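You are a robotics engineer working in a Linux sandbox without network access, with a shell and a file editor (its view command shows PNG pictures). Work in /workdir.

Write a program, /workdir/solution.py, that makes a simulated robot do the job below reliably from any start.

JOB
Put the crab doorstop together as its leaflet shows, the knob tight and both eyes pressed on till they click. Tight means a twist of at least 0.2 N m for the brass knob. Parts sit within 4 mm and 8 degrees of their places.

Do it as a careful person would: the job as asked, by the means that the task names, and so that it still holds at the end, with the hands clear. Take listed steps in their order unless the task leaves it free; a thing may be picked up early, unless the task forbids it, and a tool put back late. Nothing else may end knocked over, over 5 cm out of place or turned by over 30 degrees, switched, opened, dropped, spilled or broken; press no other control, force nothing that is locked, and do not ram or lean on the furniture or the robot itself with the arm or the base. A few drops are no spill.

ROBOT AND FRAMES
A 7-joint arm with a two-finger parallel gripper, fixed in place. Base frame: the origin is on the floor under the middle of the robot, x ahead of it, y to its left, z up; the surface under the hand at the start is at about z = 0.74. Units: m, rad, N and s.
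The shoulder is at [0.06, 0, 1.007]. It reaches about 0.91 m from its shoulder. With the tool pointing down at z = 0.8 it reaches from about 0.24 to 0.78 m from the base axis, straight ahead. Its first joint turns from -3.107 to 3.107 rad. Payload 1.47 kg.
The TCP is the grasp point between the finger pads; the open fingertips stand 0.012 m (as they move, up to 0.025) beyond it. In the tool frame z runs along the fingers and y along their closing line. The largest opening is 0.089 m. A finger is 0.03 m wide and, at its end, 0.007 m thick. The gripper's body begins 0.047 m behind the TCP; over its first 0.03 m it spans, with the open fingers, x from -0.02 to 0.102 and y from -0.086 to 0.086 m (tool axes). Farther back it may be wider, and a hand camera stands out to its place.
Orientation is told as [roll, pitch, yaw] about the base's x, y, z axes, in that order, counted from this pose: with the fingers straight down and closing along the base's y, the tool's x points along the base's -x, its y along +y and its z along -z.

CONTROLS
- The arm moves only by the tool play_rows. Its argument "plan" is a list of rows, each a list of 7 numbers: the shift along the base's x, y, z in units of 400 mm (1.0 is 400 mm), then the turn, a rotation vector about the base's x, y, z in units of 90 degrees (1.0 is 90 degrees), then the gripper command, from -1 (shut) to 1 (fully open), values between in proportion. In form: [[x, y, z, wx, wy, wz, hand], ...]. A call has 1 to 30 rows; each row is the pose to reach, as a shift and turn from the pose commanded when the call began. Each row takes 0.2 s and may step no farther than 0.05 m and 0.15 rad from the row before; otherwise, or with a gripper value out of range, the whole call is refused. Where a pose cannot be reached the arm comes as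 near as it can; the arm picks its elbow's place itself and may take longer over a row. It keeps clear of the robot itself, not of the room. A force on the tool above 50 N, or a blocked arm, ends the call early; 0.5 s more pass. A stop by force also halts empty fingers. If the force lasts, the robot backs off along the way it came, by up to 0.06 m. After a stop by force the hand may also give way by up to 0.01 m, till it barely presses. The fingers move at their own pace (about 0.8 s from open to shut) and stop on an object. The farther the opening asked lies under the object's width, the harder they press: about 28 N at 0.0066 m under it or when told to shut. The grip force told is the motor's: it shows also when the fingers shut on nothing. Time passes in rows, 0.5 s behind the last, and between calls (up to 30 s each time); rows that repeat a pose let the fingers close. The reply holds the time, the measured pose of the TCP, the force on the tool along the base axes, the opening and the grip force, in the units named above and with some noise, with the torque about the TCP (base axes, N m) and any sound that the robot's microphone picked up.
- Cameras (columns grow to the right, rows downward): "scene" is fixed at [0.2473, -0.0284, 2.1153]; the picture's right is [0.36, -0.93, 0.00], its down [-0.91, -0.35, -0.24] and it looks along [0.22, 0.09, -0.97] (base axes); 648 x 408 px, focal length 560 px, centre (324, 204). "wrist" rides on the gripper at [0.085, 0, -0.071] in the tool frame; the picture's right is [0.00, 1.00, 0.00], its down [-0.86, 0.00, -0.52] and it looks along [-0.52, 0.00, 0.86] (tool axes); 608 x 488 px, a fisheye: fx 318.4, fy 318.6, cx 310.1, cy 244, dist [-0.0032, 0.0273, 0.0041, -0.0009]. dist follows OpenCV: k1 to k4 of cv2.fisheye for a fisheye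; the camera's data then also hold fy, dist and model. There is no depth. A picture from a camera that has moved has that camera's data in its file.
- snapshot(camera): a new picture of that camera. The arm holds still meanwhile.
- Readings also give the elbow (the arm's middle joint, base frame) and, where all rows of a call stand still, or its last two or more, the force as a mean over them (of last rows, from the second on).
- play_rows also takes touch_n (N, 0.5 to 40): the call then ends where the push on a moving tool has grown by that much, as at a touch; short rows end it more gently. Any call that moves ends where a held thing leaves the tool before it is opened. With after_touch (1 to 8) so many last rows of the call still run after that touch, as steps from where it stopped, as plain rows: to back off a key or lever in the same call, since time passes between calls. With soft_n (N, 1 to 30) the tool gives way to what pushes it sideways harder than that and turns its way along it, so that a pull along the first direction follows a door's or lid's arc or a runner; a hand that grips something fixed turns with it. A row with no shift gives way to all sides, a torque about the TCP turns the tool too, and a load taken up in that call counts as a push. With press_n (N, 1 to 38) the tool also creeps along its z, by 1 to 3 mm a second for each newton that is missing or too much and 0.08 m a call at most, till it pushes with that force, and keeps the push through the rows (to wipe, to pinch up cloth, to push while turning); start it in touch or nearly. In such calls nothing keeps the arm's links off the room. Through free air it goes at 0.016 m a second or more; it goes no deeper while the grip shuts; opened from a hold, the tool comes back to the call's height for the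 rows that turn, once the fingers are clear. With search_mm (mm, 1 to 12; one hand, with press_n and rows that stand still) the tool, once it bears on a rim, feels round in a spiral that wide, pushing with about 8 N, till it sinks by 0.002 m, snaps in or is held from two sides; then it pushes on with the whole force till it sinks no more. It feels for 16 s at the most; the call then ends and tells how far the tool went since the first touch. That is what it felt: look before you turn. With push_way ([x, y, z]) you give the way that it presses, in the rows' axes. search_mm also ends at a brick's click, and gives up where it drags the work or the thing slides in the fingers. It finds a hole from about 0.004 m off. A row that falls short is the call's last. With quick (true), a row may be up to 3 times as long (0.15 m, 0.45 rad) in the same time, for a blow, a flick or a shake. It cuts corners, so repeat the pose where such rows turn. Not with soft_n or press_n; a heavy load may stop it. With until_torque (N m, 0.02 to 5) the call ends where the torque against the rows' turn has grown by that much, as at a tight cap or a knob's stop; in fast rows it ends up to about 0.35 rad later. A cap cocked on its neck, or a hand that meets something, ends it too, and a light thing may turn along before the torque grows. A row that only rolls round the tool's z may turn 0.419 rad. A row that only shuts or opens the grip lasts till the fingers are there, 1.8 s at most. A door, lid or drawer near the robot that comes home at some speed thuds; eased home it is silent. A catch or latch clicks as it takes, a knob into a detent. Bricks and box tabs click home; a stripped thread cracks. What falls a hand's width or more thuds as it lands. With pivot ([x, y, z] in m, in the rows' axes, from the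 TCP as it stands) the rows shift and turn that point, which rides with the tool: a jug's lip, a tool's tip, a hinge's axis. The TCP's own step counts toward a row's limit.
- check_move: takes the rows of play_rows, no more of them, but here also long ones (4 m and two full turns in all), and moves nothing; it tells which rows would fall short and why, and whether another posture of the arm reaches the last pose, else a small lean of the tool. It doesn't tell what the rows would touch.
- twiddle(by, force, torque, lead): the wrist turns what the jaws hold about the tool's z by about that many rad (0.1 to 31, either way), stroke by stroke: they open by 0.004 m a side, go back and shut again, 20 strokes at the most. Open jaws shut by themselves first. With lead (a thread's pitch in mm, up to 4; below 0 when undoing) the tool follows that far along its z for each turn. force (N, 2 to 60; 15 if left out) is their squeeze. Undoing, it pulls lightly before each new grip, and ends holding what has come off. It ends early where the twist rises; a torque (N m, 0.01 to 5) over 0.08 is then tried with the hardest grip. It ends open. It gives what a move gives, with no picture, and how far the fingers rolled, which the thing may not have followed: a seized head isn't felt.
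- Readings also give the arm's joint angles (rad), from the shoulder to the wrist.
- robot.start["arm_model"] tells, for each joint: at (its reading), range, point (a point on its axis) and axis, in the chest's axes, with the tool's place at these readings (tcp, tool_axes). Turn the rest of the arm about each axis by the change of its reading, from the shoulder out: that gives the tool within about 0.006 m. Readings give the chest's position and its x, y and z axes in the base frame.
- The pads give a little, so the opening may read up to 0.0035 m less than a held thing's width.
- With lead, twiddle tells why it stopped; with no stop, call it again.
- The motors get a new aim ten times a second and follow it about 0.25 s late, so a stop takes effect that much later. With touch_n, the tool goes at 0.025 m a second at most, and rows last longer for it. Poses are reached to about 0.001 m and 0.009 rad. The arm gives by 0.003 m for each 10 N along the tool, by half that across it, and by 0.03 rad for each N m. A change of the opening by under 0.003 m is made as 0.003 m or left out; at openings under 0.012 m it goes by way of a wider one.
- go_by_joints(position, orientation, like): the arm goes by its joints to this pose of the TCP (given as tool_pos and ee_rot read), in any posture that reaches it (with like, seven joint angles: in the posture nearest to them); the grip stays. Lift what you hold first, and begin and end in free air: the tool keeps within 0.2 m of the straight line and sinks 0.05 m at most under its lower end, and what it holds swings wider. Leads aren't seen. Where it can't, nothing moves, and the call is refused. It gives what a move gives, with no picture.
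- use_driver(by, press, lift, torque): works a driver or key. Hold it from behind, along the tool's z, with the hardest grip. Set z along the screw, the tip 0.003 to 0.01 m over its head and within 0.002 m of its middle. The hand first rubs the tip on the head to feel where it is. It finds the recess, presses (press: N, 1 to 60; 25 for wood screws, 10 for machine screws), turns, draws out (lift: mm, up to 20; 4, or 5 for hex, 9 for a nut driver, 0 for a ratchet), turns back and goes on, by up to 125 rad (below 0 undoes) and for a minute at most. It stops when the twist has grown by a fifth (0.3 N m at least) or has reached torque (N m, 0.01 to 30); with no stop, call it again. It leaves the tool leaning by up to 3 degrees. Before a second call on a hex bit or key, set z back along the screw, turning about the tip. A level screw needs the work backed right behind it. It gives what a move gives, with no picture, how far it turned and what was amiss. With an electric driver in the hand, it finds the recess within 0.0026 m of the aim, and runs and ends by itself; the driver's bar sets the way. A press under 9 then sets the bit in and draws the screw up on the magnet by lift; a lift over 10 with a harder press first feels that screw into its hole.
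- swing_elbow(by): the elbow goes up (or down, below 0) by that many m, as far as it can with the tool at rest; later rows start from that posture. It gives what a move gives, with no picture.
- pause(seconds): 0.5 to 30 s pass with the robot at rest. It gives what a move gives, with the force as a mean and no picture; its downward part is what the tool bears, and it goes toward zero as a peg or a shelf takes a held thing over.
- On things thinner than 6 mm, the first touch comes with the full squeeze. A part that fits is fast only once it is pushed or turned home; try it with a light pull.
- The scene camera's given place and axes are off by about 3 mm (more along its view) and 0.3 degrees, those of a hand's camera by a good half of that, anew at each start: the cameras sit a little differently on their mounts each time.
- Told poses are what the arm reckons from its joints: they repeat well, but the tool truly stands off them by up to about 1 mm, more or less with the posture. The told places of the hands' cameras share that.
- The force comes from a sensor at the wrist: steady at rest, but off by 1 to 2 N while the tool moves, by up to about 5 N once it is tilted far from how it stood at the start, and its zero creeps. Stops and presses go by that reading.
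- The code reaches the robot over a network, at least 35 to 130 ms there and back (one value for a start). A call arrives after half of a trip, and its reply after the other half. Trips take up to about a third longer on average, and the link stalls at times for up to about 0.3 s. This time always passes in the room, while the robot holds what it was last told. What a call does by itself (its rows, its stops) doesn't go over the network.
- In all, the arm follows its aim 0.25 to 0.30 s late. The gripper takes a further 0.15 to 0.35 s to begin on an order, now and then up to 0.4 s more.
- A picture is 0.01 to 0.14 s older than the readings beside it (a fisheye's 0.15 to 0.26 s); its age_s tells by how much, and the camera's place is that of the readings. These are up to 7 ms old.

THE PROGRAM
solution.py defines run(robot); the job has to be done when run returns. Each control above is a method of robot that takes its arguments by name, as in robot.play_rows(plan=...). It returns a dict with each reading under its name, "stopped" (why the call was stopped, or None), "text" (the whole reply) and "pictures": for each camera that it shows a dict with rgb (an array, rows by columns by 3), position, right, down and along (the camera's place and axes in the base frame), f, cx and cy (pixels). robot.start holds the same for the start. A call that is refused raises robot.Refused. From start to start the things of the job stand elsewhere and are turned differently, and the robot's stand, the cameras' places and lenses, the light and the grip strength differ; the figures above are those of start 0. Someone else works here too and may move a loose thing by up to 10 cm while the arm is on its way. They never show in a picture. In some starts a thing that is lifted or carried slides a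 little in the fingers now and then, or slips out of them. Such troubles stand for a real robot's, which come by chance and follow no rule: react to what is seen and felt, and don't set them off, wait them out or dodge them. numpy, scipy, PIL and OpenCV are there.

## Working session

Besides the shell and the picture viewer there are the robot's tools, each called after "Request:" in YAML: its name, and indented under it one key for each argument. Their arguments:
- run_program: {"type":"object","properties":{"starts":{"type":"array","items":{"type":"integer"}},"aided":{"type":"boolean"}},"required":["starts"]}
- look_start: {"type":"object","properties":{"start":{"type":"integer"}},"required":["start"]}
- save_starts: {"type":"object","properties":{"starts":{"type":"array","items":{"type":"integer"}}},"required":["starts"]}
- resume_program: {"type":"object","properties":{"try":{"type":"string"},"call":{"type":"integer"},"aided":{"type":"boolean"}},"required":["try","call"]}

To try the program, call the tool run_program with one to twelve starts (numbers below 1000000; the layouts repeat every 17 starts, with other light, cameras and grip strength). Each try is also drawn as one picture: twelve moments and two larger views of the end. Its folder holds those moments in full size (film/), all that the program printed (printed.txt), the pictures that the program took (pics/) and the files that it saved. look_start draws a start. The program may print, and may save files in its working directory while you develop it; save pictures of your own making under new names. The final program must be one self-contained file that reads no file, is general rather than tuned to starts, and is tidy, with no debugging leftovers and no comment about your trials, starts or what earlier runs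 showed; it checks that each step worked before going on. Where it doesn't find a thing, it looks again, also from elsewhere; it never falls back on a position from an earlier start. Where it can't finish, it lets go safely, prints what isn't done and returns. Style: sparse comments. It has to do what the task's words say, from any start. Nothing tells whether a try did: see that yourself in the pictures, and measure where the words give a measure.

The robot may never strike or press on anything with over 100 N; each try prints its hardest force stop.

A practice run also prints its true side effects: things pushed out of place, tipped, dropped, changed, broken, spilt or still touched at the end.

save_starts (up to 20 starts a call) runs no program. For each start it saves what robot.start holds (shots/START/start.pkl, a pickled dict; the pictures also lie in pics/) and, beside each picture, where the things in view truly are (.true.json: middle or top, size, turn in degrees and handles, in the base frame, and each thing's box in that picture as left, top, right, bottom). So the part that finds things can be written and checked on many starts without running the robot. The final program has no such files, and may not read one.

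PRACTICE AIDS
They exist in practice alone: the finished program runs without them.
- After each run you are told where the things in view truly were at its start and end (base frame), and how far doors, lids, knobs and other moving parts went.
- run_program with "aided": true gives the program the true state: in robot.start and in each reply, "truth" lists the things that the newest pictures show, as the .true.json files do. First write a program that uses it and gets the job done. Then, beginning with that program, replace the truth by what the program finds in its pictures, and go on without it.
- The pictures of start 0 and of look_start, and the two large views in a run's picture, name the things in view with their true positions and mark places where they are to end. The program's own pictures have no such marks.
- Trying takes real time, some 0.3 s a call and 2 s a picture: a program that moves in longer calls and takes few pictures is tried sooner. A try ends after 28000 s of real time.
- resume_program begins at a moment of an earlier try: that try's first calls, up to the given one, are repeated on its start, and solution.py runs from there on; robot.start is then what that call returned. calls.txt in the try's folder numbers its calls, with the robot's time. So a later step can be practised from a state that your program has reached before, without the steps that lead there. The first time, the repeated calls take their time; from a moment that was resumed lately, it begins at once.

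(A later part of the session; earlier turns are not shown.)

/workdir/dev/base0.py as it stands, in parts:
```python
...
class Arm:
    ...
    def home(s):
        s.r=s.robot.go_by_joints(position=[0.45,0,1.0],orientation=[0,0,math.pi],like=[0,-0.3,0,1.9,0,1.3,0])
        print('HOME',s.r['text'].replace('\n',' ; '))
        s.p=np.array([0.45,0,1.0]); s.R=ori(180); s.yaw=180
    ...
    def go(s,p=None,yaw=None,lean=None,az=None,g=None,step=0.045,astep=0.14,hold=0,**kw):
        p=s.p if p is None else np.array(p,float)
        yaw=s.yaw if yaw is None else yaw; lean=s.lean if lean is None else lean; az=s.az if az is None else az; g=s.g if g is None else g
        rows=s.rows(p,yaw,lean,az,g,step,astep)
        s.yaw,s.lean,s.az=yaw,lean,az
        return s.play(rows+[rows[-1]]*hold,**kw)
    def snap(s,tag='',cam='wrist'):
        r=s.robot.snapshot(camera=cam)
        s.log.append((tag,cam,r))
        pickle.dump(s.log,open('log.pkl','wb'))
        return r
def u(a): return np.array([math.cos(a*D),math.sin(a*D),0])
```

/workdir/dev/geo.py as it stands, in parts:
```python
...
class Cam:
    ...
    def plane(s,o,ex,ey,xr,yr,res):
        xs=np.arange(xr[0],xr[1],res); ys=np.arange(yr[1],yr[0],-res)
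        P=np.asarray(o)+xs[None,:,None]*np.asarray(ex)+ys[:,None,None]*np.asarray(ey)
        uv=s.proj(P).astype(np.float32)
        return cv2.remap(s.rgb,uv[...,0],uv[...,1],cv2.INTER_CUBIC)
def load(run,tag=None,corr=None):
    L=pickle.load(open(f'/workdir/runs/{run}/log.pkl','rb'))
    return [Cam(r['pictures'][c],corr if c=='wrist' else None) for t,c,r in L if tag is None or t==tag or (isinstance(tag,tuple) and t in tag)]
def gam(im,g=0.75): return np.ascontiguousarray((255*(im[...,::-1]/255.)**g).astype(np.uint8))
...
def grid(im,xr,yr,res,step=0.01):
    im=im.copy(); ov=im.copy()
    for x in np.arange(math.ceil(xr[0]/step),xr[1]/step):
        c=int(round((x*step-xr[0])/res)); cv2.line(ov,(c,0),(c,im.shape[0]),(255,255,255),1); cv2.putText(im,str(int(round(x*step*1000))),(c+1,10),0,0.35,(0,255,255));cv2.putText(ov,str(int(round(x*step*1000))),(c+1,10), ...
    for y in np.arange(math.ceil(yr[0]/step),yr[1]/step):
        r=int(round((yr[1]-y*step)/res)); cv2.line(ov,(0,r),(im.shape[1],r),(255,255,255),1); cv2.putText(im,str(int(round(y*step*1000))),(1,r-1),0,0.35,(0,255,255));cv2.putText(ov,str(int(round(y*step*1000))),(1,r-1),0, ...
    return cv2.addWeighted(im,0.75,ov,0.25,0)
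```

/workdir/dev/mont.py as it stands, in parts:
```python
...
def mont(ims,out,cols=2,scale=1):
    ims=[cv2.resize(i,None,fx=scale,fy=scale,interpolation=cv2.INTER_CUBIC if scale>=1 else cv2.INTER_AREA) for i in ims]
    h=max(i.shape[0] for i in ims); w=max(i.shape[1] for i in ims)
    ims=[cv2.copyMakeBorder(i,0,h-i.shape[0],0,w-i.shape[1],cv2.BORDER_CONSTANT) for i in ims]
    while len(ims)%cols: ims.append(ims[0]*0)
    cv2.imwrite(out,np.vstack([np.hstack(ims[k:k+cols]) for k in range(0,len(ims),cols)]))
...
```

```bash
cd /workdir; grep -E "touch|rest|err" runs/005_start4/printed.txt | cut -c1-420
```

```text
rest clock: 7.2 ; tool_pos: [0.7198, -0.0797, 0.8598] ; ee_rot: [0.124, 0.326, -2.775] ; ft_force: [0.1, -0.1, -1.2] ; mean force: [0.09, -0.08, -1.07] ; ft_torque: [0.02, -0.06, 0.02] ; finger_gap: 0.0 ; grasp_force: 22.4
PLAY [ 0.815 -0.08   0.778] {'touch_n': 4} | clock: 11.8 ; tool_pos: [0.8013, -0.0801, 0.7787] ; ee_rot: [0.124, 0.328, -2.775] ; ft_force: [0.3, -0.1, -0.6] ; ft_torque: [0.0, -0.02, 0.01] ; finger_gap: 0.0 ; grasp_force: 22.9 ; stopped in row 14: the force on the tool changed by as much as was asked; the commanded pose now lies on the row's line, as far along as the tool got | stopped in row 14: the force on the to
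rest clock: 13.2 ; tool_pos: [0.8011, -0.08, 0.7779] ; ee_rot: [0.124, 0.326, -2.775] ; ft_force: [0.2, -0.3, -0.9] ; mean force: [0.16, -0.19, -0.89] ; ft_torque: [0.04, -0.04, 0.03] ; finger_gap: 0.0 ; grasp_force: 22.6
PLAY [ 0.815 -0.08   0.778] {'touch_n': 8} | clock: 14.8 ; tool_pos: [0.8148, -0.0804, 0.7792] ; ee_rot: [0.126, 0.33, -2.766] ; ft_force: [-1.7, -0.1, 1.8] ; ft_torque: [0.01, -0.12, 0.01] ; finger_gap: 0.0 ; grasp_force: 22.6 | None [-0.094, 1.021, -0.031, 1.15, 0.11, 0.623, -0.538]
rest clock: 16.2 ; tool_pos: [0.8143, -0.0803, 0.7785] ; ee_rot: [0.124, 0.328, -2.766] ; ft_force: [-1.5, -0.5, 1.7] ; mean force: [-1.45, -0.4, 1.66] ; ft_torque: [0.01, -0.1, 0.01] ; finger_gap: 0.0 ; grasp_force: 22.9
rest clock: 20.0 ; tool_pos: [0.7197, -0.0803, 0.8588] ; ee_rot: [0.124, 0.327, -2.766] ; ft_force: [0.0, 0.0, -0.9] ; mean force: [0.05, -0.12, -0.91] ; ft_torque: [0.0, -0.07, 0.01] ; finger_gap: 0.0 ; grasp_force: 22.1
rest clock: 24.5 ; tool_pos: [0.6343, 0.0399, 0.767] ; ee_rot: [-0.003, 0.0, -3.14] ; ft_force: [0.0, 0.0, -0.1] ; mean force: [0.0, 0.17, -0.01] ; ft_torque: [0.01, 0.0, 0.0] ; finger_gap: 0.0 ; grasp_force: 22.7
PLAY [0.66  0.04  0.768] {'touch_n': 15} | clock: 28.1 ; tool_pos: [0.6524, 0.0398, 0.7666] ; ee_rot: [-0.003, -0.012, -3.138] ; ft_force: [0.0, 0.1, 0.1] ; ft_torque: [0.0, 0.0, 0.01] ; finger_gap: 0.0 ; grasp_force: 22.7 ; stopped in row 13: the force on the tool changed by as much as was asked; the commanded pose now lies on the row's line, as far along as the tool got | stopped in row 13: the force on the tool ch
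rest clock: 29.5 ; tool_pos: [0.6526, 0.04, 0.7675] ; ee_rot: [-0.005, -0.005, -3.138] ; ft_force: [-0.3, -0.1, 0.0] ; mean force: [-0.15, -0.08, 0.04] ; ft_torque: [0.03, -0.04, 0.0] ; finger_gap: 0.0 ; grasp_force: 22.8
rest clock: 31.9 ; tool_pos: [0.6357, 0.04, 0.7687] ; ee_rot: [0.004, 0.011, -3.138] ; ft_force: [0.1, 0.0, 0.0] ; mean force: [0.1, 0.11, 0.09] ; ft_torque: [0.01, 0.01, -0.01] ; finger_gap: 0.0 ; grasp_force: 22.9
  err [ 0.0009 -0.0002  0.0005]
  err [-0.      0.0002  0.0009]
  err [0.0003 0.0005 0.0004]
  err [0.0002 0.0003 0.0005]
  err [-0.0001  0.0006  0.0008]
  err [-0.0003 -0.0003  0.001 ]
  err [0.0003 0.0003 0.0003]
  err [0.0002 0.0004 0.0004]
```

```bash
cd /workdir/dev; cat > f_leaf.py <<'EOF'
from fit0 import *
cs=load('005_start4','scene'); w=load('005_start4','leaf')
xr=(-0.3,0.25);yr=(0.68,1.1);res=0.001
out=[grid(gam(c.plane([0,0,0.74],[0,-1,0],[1,0,0],xr,yr,res)),xr,yr,res,0.04) for c in cs]
mont(out+[gam(w[0].rgb),gam(w[2].rgb),gam(w[3].rgb),cv2.imread('../runs/005_start4/film/03_13s.png') if 0 else gam(w[1].rgb)],'../v/a.png',3,1)
EOF
python3 f_leaf.py
```

```text
(no output)
```

View /workdir/v/a.png

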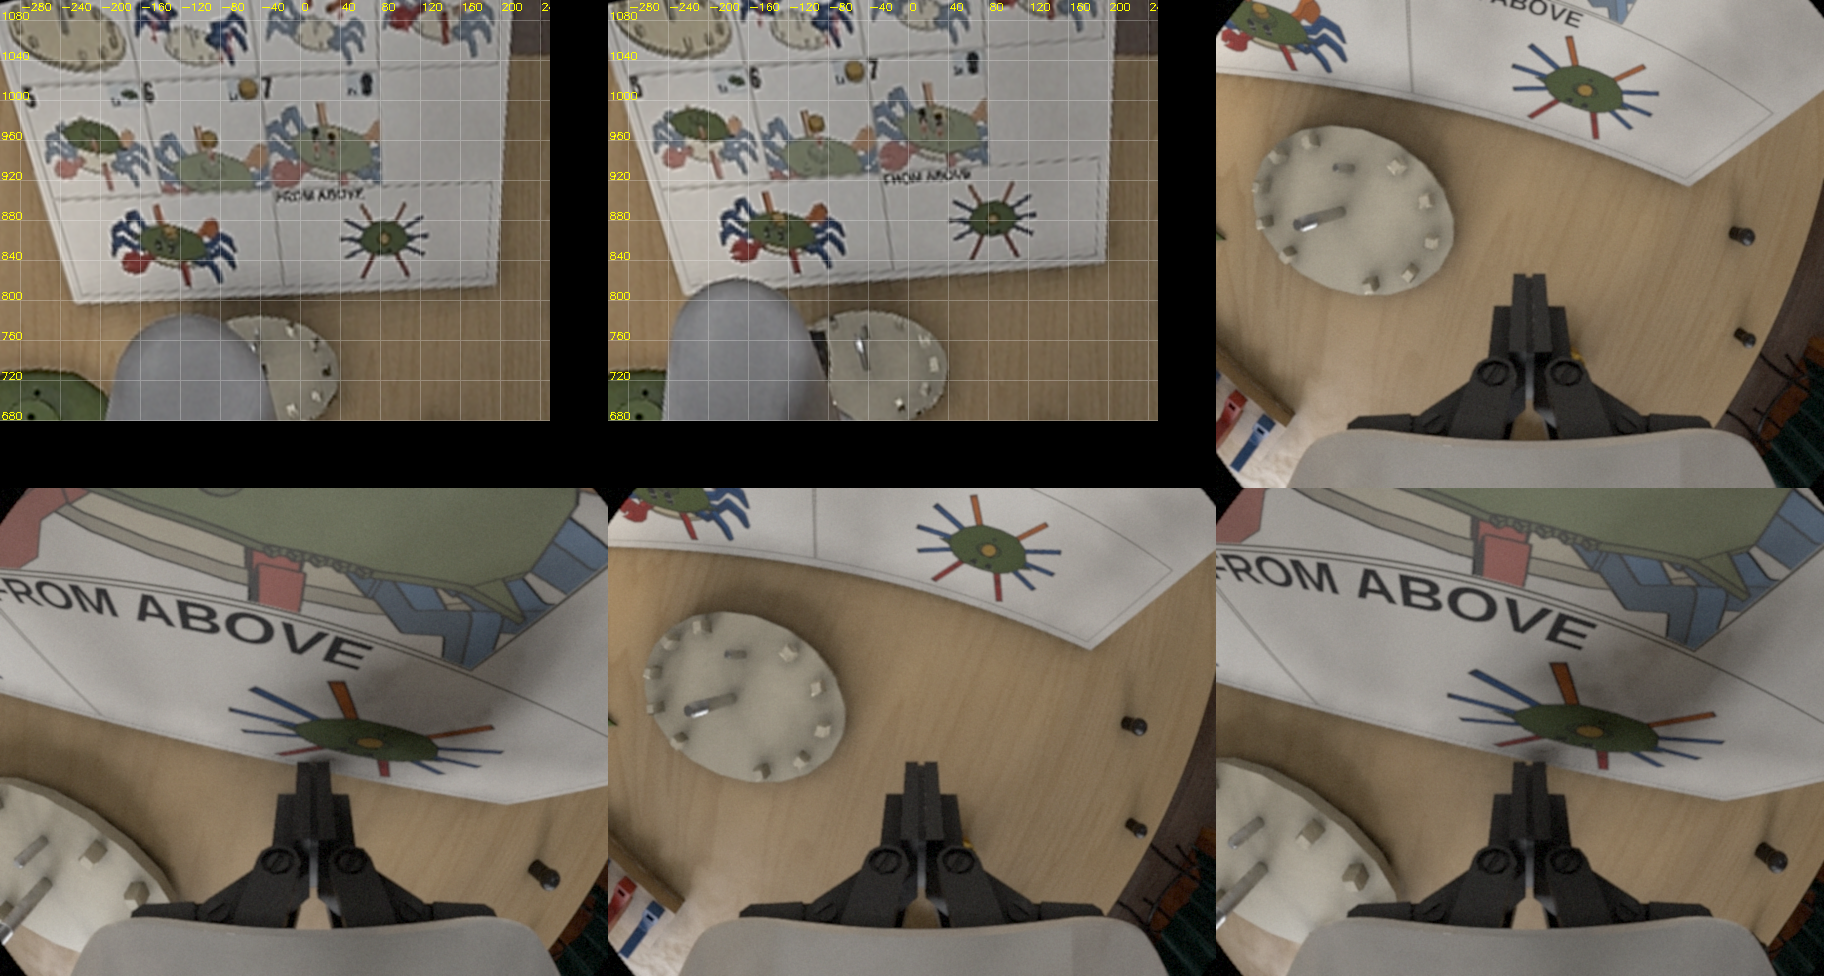

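```bash
cd /workdir
cat > dev/e5.py <<'EOF'
def run(robot):
    a=Arm(robot); a.home()
    def look(tag):
        a.r=robot.pause(seconds=0.8); r=a.snap(tag)
    for y in (-0.2,0.04,0.28):
        a.go([0.55,y,0.97],180,31,0); look('over')
    C=np.array([0.72,0.04,0])
    for yaw in (290,180,70):
        a.go(C+u(yaw)*0.04+[0,0,0.85],yaw,0); look('belly')
EOF
sed -i "s/^            print('PLAY'.*/            pass/; s/^        print('HOME'.*/        pass/" dev/base0.py; cat dev/base0.py dev/e5.py > solution.py
```

```text
(no output)
```

Request:
run_program:
  starts: [0,1,2,3,4,5]
  aided: true

```text
start 0: the program ran to its end; ended at 31 s after 19 calls; force stops 0; side effects: none; picture: runs/006_start0/film.png
truly, at the start (base frame, m): walking leg middle [0.557, 0.413, 0.775], turned -163.0 degrees; swimming paddle middle [0.569, 0.38, 0.769], turned -163.0 degrees; walking leg middle [0.578, 0.346, 0.775], turned -163.0 degrees; pincer middle [0.579, 0.31, 0.778], turned -163.0 degrees; walking leg middle [0.598, 0.279, 0.775], turned -163.0 degrees; walking leg middle [0.569, -0.148, 0.775], turned -155.0 degrees; pincer middle [0.575, -0.183, 0.778], turned -155.0 degrees; walking leg middle [0.598, -0.211, 0.775], turned -155.0 degrees; walking leg middle [0.613, -0.243, 0.775], turned -155.0 degrees; swimming paddle middle [0.629, -0.274, 0.769], turned -155.0 degrees; carapace middle [0.728, 0.292, 0.752], turned -89.0 degrees; brass knob middle [0.732, -0.178, 0.751], turned -108.0 degrees; crab eye middle [0.771, -0.275, 0.752], turned -86.0 degrees; crab eye middle [0.726, -0.299, 0.752], turned -117.0 degrees; peg board middle [0.588, -0.216, 0.755], turned -65.0 degrees; crab belly middle [0.72, 0.04, 0.775], turned -90.0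 degrees
truly, at the end (base frame, m): walking leg middle [0.557, 0.413, 0.775], turned -163.0 degrees; swimming paddle middle [0.569, 0.38, 0.769], turned -163.0 degrees; walking leg middle [0.578, 0.346, 0.775], turned -163.0 degrees; pincer middle [0.579, 0.31, 0.778], turned -163.0 degrees; walking leg middle [0.598, 0.279, 0.775], turned -163.0 degrees; walking leg middle [0.569, -0.148, 0.775], turned -155.0 degrees; pincer middle [0.575, -0.183, 0.778], turned -155.0 degrees; walking leg middle [0.598, -0.211, 0.775], turned -155.0 degrees; walking leg middle [0.613, -0.243, 0.775], turned -155.0 degrees; swimming paddle middle [0.629, -0.274, 0.769], turned -155.0 degrees; carapace middle [0.728, 0.292, 0.752], turned -89.0 degrees; brass knob middle [0.732, -0.178, 0.751], turned -108.0 degrees; crab eye middle [0.771, -0.275, 0.752], turned -86.0 degrees; crab eye middle [0.726, -0.299, 0.752], turned -117.0 degrees; crab belly middle [0.72, 0.04, 0.775], turned -90.0 degrees; crab leaflet middle [0.911, 0.036, 0.873], turned -86.0 degrees

start 1: the program ran to its end; ended at 31 s after 19 calls; force stops 0; side effects: none; picture: runs/006_start1/film.png
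truly, at the start (base frame, m): walking leg middle [0.461, 0.309, 0.775], turned -151.0 degrees; swimming paddle middle [0.479, 0.279, 0.769], turned -151.0 degrees; walking leg middle [0.495, 0.248, 0.775], turned -151.0 degrees; pincer middle [0.504, 0.213, 0.778], turned -151.0 degrees; walking leg middle [0.529, 0.187, 0.775], turned -151.0 degrees; walking leg middle [0.541, -0.156, 0.775], turned 176.0 degrees; pincer middle [0.529, -0.19, 0.778], turned 176.0 degrees; walking leg middle [0.536, -0.225, 0.775], turned 176.0 degrees; walking leg middle [0.534, -0.26, 0.775], turned 176.0 degrees; swimming paddle middle [0.533, -0.295, 0.769], turned 176.0 degrees; carapace middle [0.744, 0.349, 0.752], turned -101.0 degrees; brass knob middle [0.777, -0.082, 0.751], turned -106.0 degrees; crab eye middle [0.806, -0.251, 0.752], turned -83.0 degrees; crab eye middle [0.7, -0.309, 0.752], turned -87.0 degrees; peg board middle [0.526, -0.225, 0.755], turned -94.0 degrees
truly, at the end (base frame, m): walking leg middle [0.461, 0.309, 0.775], turned -151.0 degrees; swimming paddle middle [0.479, 0.279, 0.769], turned -151.0 degrees; walking leg middle [0.495, 0.248, 0.775], turned -151.0 degrees; pincer middle [0.504, 0.213, 0.778], turned -151.0 degrees; walking leg middle [0.529, 0.187, 0.775], turned -151.0 degrees; walking leg middle [0.541, -0.156, 0.775], turned 176.0 degrees; pincer middle [0.529, -0.19, 0.778], turned 176.0 degrees; walking leg middle [0.536, -0.225, 0.775], turned 176.0 degrees; walking leg middle [0.534, -0.26, 0.775], turned 176.0 degrees; swimming paddle middle [0.533, -0.295, 0.769], turned 176.0 degrees; carapace middle [0.744, 0.349, 0.752], turned -101.0 degrees; brass knob middle [0.777, -0.082, 0.751], turned -106.0 degrees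; crab eye middle [0.806, -0.251, 0.752], turned -83.0 degrees; crab eye middle [0.7, -0.309, 0.752], turned -87.0 degrees; crab belly middle [0.72, 0.04, 0.775], turned -90.0 degrees; crab leaflet middle [0.912, -0.003, 0.873], turned -90.0 degrees

start 2: the program ran to its end; ended at 30 s after 19 calls; force stops 0; side effects: none; picture: runs/006_start2/film.png
truly, at the start (base frame, m): walking leg middle [0.614, 0.416, 0.775], turned 172.0 degrees; swimming paddle middle [0.611, 0.382, 0.769], turned 172.0 degrees; walking leg middle [0.605, 0.347, 0.775], turned 172.0 degrees; pincer middle [0.591, 0.314, 0.778], turned 172.0 degrees; walking leg middle [0.595, 0.278, 0.775], turned 172.0 degrees; walking leg middle [0.476, -0.032, 0.775], turned -173.0 degrees; pincer middle [0.471, -0.068, 0.778], turned -173.0 degrees; walking leg middle [0.484, -0.102, 0.775], turned -173.0 degrees; walking leg middle [0.488, -0.137, 0.775], turned -173.0 degrees; swimming paddle middle [0.494, -0.171, 0.769], turned -173.0 degrees; carapace middle [0.764, 0.33, 0.752], turned -92.0 degrees; brass knob middle [0.683, -0.228, 0.751], turned -78.0 degrees; crab eye middle [0.825, -0.282, 0.752], turned -118.0 degrees; crab eye middle [0.61, -0.272, 0.752], turned -55.0 degrees; peg board middle [0.474, -0.103, 0.755], turned -83.0 degrees; crab belly middle [0.72, 0.04, 0.775], turned -90.0 degrees
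truly, at the end (base frame, m): walking leg middle [0.614, 0.416, 0.775], turned 172.0 degrees; swimming paddle middle [0.611, 0.382, 0.769], turned 172.0 degrees; walking leg middle [0.605, 0.347, 0.775], turned 172.0 degrees; pincer middle [0.591, 0.314, 0.778], turned 172.0 degrees; walking leg middle [0.595, 0.278, 0.775], turned 172.0 degrees; walking leg middle [0.476, -0.032, 0.775], turned -173.0 degrees; pincer middle [0.471, -0.068, 0.778], turned -173.0 degrees; carapace middle [0.764, 0.33, 0.752], turned -92.0 degrees; brass knob middle [0.683, -0.228, 0.751], turned -78.0 degrees; crab eye middle [0.825, -0.282, 0.752], turned -118.0 degrees; crab eye middle [0.61, -0.272, 0.752], turned -55.0 degrees; crab belly middle [0.72, 0.04, 0.775], turned -90.0 degrees; crab leaflet middle [0.944, 0.04, 0.873], turned -90.0 degrees; peg board middle [0.594, 0.349, 0.755], turned -98.0 degrees; peg board middle [0.474, -0.103, 0.755], turned -83.0 degrees; finial middle [0.71, 0.505, 0.758], turned -90.0 degrees

start 3: the program ran to its end; ended at 29 s after 19 calls; force stops 0; side effects: none; picture: runs/006_start3/film.png
truly, at the start (base frame, m): walking leg middle [0.524, 0.253, 0.775], turned -156.0 degrees; swimming paddle middle [0.539, 0.222, 0.769], turned -156.0 degrees; walking leg middle [0.552, 0.189, 0.775], turned -156.0 degrees; pincer middle [0.557, 0.153, 0.778], turned -156.0 degrees; walking leg middle [0.58, 0.125, 0.775], turned -156.0 degrees; walking leg middle [0.65, -0.119, 0.775], turned 158.0 degrees; pincer middle [0.628, -0.148, 0.778], turned 158.0 degrees; walking leg middle [0.624, -0.184, 0.775], turned 158.0 degrees; walking leg middle [0.61, -0.216, 0.775], turned 158.0 degrees; swimming paddle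 middle [0.598, -0.249, 0.769], turned 158.0 degrees; carapace middle [0.731, 0.314, 0.752], turned -91.0 degrees; brass knob middle [0.757, -0.197, 0.751], turned -88.0 degrees; crab eye middle [0.764, -0.143, 0.752], turned -121.0 degrees; crab eye middle [0.811, -0.274, 0.752], turned -75.0 degrees; peg board middle [0.614, -0.18, 0.755], turned -112.0 degrees
truly, at the end (base frame, m): walking leg middle [0.524, 0.253, 0.775], turned -156.0 degrees; swimming paddle middle [0.539, 0.222, 0.769], turned -156.0 degrees; walking leg middle [0.552, 0.189, 0.775], turned -156.0 degrees; pincer middle [0.557, 0.153, 0.778], turned -156.0 degrees; walking leg middle [0.58, 0.125, 0.775], turned -156.0 degrees; walking leg middle [0.65, -0.119, 0.775], turned 158.0 degrees; pincer middle [0.628, -0.148, 0.778], turned 158.0 degrees; walking leg middle [0.624, -0.184, 0.775], turned 158.0 degrees; walking leg middle [0.61, -0.216, 0.775], turned 158.0 degrees; swimming paddle middle [0.598, -0.249, 0.769], turned 158.0 degrees; carapace middle [0.731, 0.314, 0.752], turned -91.0 degrees; brass knob middle [0.757, -0.197, 0.751], turned -88.0 degrees; crab eye middle [0.764, -0.143, 0.752], turned -121.0 degrees; crab eye middle [0.811, -0.274, 0.752], turned -75.0 degrees; crab belly middle [0.72, 0.04, 0.775], turned -90.0 degrees; crab leaflet middle [0.909, -0.024, 0.873], turned -94.0 degrees

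start 4: the program ran to its end; ended at 30 s after 19 calls; force stops 0; side effects: none; picture: runs/006_start4/film.png
truly, at the start (base frame, m): walking leg middle [0.526, 0.24, 0.775], turned 154.0 degrees; swimming paddle middle [0.512, 0.208, 0.769], turned 154.0 degrees; walking leg middle [0.495, 0.177, 0.775], turned 154.0 degrees; pincer middle [0.471, 0.15, 0.778], turned 154.0 degrees; walking leg middle [0.464, 0.114, 0.775], turned 154.0 degrees; walking leg middle [0.488, -0.13, 0.775], turned -168.0 degrees; pincer middle [0.486, -0.166, 0.778], turned -168.0 degrees; walking leg middle [0.503, -0.199, 0.775], turned -168.0 degrees; walking leg middle [0.51, -0.233, 0.775], turned -168.0 degrees; swimming paddle middle [0.519, -0.267, 0.769], turned -168.0 degrees; carapace middle [0.672, 0.26, 0.752], turned -91.0 degrees; brass knob middle [0.652, -0.147, 0.751], turned -53.0 degrees; crab eye middle [0.798, -0.262, 0.752], turned -83.0 degrees; crab eye middle [0.71, -0.325, 0.752], turned -108.0 degrees; peg board middle [0.486, 0.182, 0.755], turned -116.0 degrees; green pane middle [0.575, 0.49, 0.795], turned 0.0 degrees
truly, at the end (base frame, m): walking leg middle [0.526, 0.24, 0.775], turned 154.0 degrees; swimming paddle middle [0.512, 0.208, 0.769], turned 154.0 degrees; walking leg middle [0.495, 0.177, 0.775], turned 154.0 degrees; pincer middle [0.471, 0.15, 0.778], turned 154.0 degrees; walking leg middle [0.464, 0.114, 0.775], turned 154.0 degrees; walking leg middle [0.488, -0.13, 0.775], turned -168.0 degrees; pincer middle [0.486, -0.166, 0.778], turned -168.0 degrees; walking leg middle [0.503, -0.199, 0.775], turned -168.0 degrees; walking leg middle [0.51, -0.233, 0.775], turned -168.0 degrees; swimming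 paddle middle [0.519, -0.267, 0.769], turned -168.0 degrees; carapace middle [0.672, 0.26, 0.752], turned -91.0 degrees; brass knob middle [0.652, -0.147, 0.751], turned -53.0 degrees; crab eye middle [0.798, -0.262, 0.752], turned -83.0 degrees; crab eye middle [0.71, -0.325, 0.752], turned -108.0 degrees; crab belly middle [0.72, 0.04, 0.775], turned -90.0 degrees; crab leaflet middle [0.901, 0.02, 0.873], turned -87.0 degrees

start 5: the program ran to its end; ended at 29 s after 19 calls; force stops 0; side effects: none; picture: runs/006_start5/film.png
truly, at the start (base frame, m): walking leg middle [0.522, 0.289, 0.775], turned -151.0 degrees; swimming paddle middle [0.541, 0.259, 0.769], turned -151.0 degrees; walking leg middle [0.556, 0.228, 0.775], turned -151.0 degrees; pincer middle [0.565, 0.193, 0.778], turned -151.0 degrees; walking leg middle [0.59, 0.167, 0.775], turned -151.0 degrees; walking leg middle [0.605, -0.146, 0.775], turned 145.0 degrees; pincer middle [0.577, -0.169, 0.778], turned 145.0 degrees; walking leg middle [0.565, -0.203, 0.775], turned 145.0 degrees; walking leg middle [0.545, -0.232, 0.775], turned 145.0 degrees; swimming paddle middle [0.526, -0.262, 0.769], turned 145.0 degrees; carapace middle [0.741, 0.245, 0.752], turned -95.0 degrees; brass knob middle [0.795, -0.094, 0.751], turned -84.0 degrees; crab eye middle [0.699, -0.168, 0.752], turned -53.0 degrees; crab eye middle [0.713, -0.285, 0.752], turned -114.0 degrees; green pane middle [0.575, 0.49, 0.795], turned 0.0 degrees; peg board middle [0.547, 0.223, 0.755], turned -61.0 degrees
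truly, at the end (base frame, m): walking leg middle [0.522, 0.289, 0.775], turned -151.0 degrees; swimming paddle middle [0.541, 0.259, 0.769], turned -151.0 degrees; walking leg middle [0.556, 0.228, 0.775], turned -151.0 degrees; pincer middle [0.565, 0.193, 0.778], turned -151.0 degrees; walking leg middle [0.59, 0.167, 0.775], turned -151.0 degrees; walking leg middle [0.605, -0.146, 0.775], turned 145.0 degrees; pincer middle [0.577, -0.169, 0.778], turned 145.0 degrees; walking leg middle [0.565, -0.203, 0.775], turned 145.0 degrees; walking leg middle [0.545, -0.232, 0.775], turned 145.0 degrees; swimming paddle middle [0.526, -0.262, 0.769], turned 145.0 degrees; carapace middle [0.741, 0.245, 0.752], turned -95.0 degrees; brass knob middle [0.795, -0.094, 0.751], turned -84.0 degrees; crab eye middle [0.699, -0.168, 0.752], turned -53.0 degrees; crab eye middle [0.713, -0.285, 0.752], turned -114.0 degrees; crab belly middle [0.72, 0.04, 0.775], turned -90.0 degrees; crab leaflet middle [0.943, 0.04, 0.873], turned -90.0 degrees
```

```bash
cd /workdir && ls && ls dev runs && cat dev/base0.py && cat dev/e5.py
```

```text
dev
pics
runs
shots
solution.py
start0
v
dev:
base0.py
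belly.pkl
belly4.pkl
car.pkl
e1.py
e2.py
e3.py
e4.py
e5.py
f_b2.py
f_belly.py
f_car.py
f_car0.py
f_fing.py
f_hub.py
f_leaf.py
fit0.py
geo.py
mont.py

runs:
002_start0
003_start0
004_start4
005_start4
006_start0
006_start1
006_start2
006_start3
006_start4
006_start5
import math, pickle, time
import numpy as np, cv2
from scipy.spatial.transform import Rotation as Rot
np.set_printoptions(precision=4, suppress=True, linewidth=200)
R0 = np.diag([-1., 1., -1.])
D=math.pi/180
def ori(yaw=0., lean=0., az=0.):
    return Rot.from_rotvec(np.array([math.sin(az*D),-math.cos(az*D),0])*lean*D).as_matrix() @ Rot.from_euler('z', yaw*D).as_matrix() @ R0
def rot_of(r):
    return Rot.from_euler('xyz', r['ee_rot']).as_matrix() @ R0
def brief(r):
    skip=('elbow','chest','joints allow','joint angles')
    return ' ; '.join(l for l in r['text'].split('\n') if not l.startswith(skip))
class Arm:
    def __init__(s, robot):
        s.robot = robot; s.r = robot.start; s.g = 1.0; s.sync(); s.log=[]; s.yaw=0; s.lean=0; s.az=0
    def sync(s):
        s.p = np.array(s.r['tool_pos']); s.R = rot_of(s.r)
    def home(s):
        s.r=s.robot.go_by_joints(position=[0.45,0,1.0],orientation=[0,0,math.pi],like=[0,-0.3,0,1.9,0,1.3,0])
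        pass
        s.p=np.array([0.45,0,1.0]); s.R=ori(180); s.yaw=180
    def rows(s,q,yaw,lean,az,g, step=0.045, astep=0.14):
        n=max(1,math.ceil(np.linalg.norm(q-s.p)/step),math.ceil((abs(yaw-s.yaw)+abs(lean-s.lean)+abs(az-s.az)*max(abs(lean),abs(s.lean))*D)*D/astep))
        f=lambda a,b,i:a+(b-a)*i/n
        return [(f(s.p,q,i),ori(f(s.yaw,yaw,i),f(s.lean,lean,i),f(s.az,az,i)),g) for i in range(1,n+1)]
    def play(s, rows, **kw):
        N=30 if kw else 20
        for k in range(0,len(rows),N):
            ch=rows[k:k+N]
            plan=[[*map(float,(q-s.p)/0.4),*map(float,Rot.from_matrix(Q@s.R.T).as_rotvec()/(math.pi/2)),float(h)] for q,Q,h in ch]
            s.r=s.robot.play_rows(plan=plan,**kw)
            s.p,s.R,s.g=ch[-1]
            pass
            if s.r['stopped']:
                s.sync(); break
        return s.r
    def go(s,p=None,yaw=None,lean=None,az=None,g=None,step=0.045,astep=0.14,hold=0,**kw):
        p=s.p if p is None else np.array(p,float)
        yaw=s.yaw if yaw is None else yaw; lean=s.lean if lean is None else lean; az=s.az if az is None else az; g=s.g if g is None else g
        rows=s.rows(p,yaw,lean,az,g,step,astep)
        s.yaw,s.lean,s.az=yaw,lean,az
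        return s.play(rows+[rows[-1]]*hold,**kw)
    def snap(s,tag='',cam='wrist'):
        r=s.robot.snapshot(camera=cam)
        s.log.append((tag,cam,r))
        pickle.dump(s.log,open('log.pkl','wb'))
        return r
def u(a): return np.array([math.cos(a*D),math.sin(a*D),0])
def run(robot):
    a=Arm(robot); a.home()
    def look(tag):
        a.r=robot.pause(seconds=0.8); r=a.snap(tag)
    for y in (-0.2,0.04,0.28):
        a.go([0.55,y,0.97],180,31,0); look('over')
    C=np.array([0.72,0.04,0])
    for yaw in (290,180,70):
        a.go(C+u(yaw)*0.04+[0,0,0.85],yaw,0); look('belly')
```

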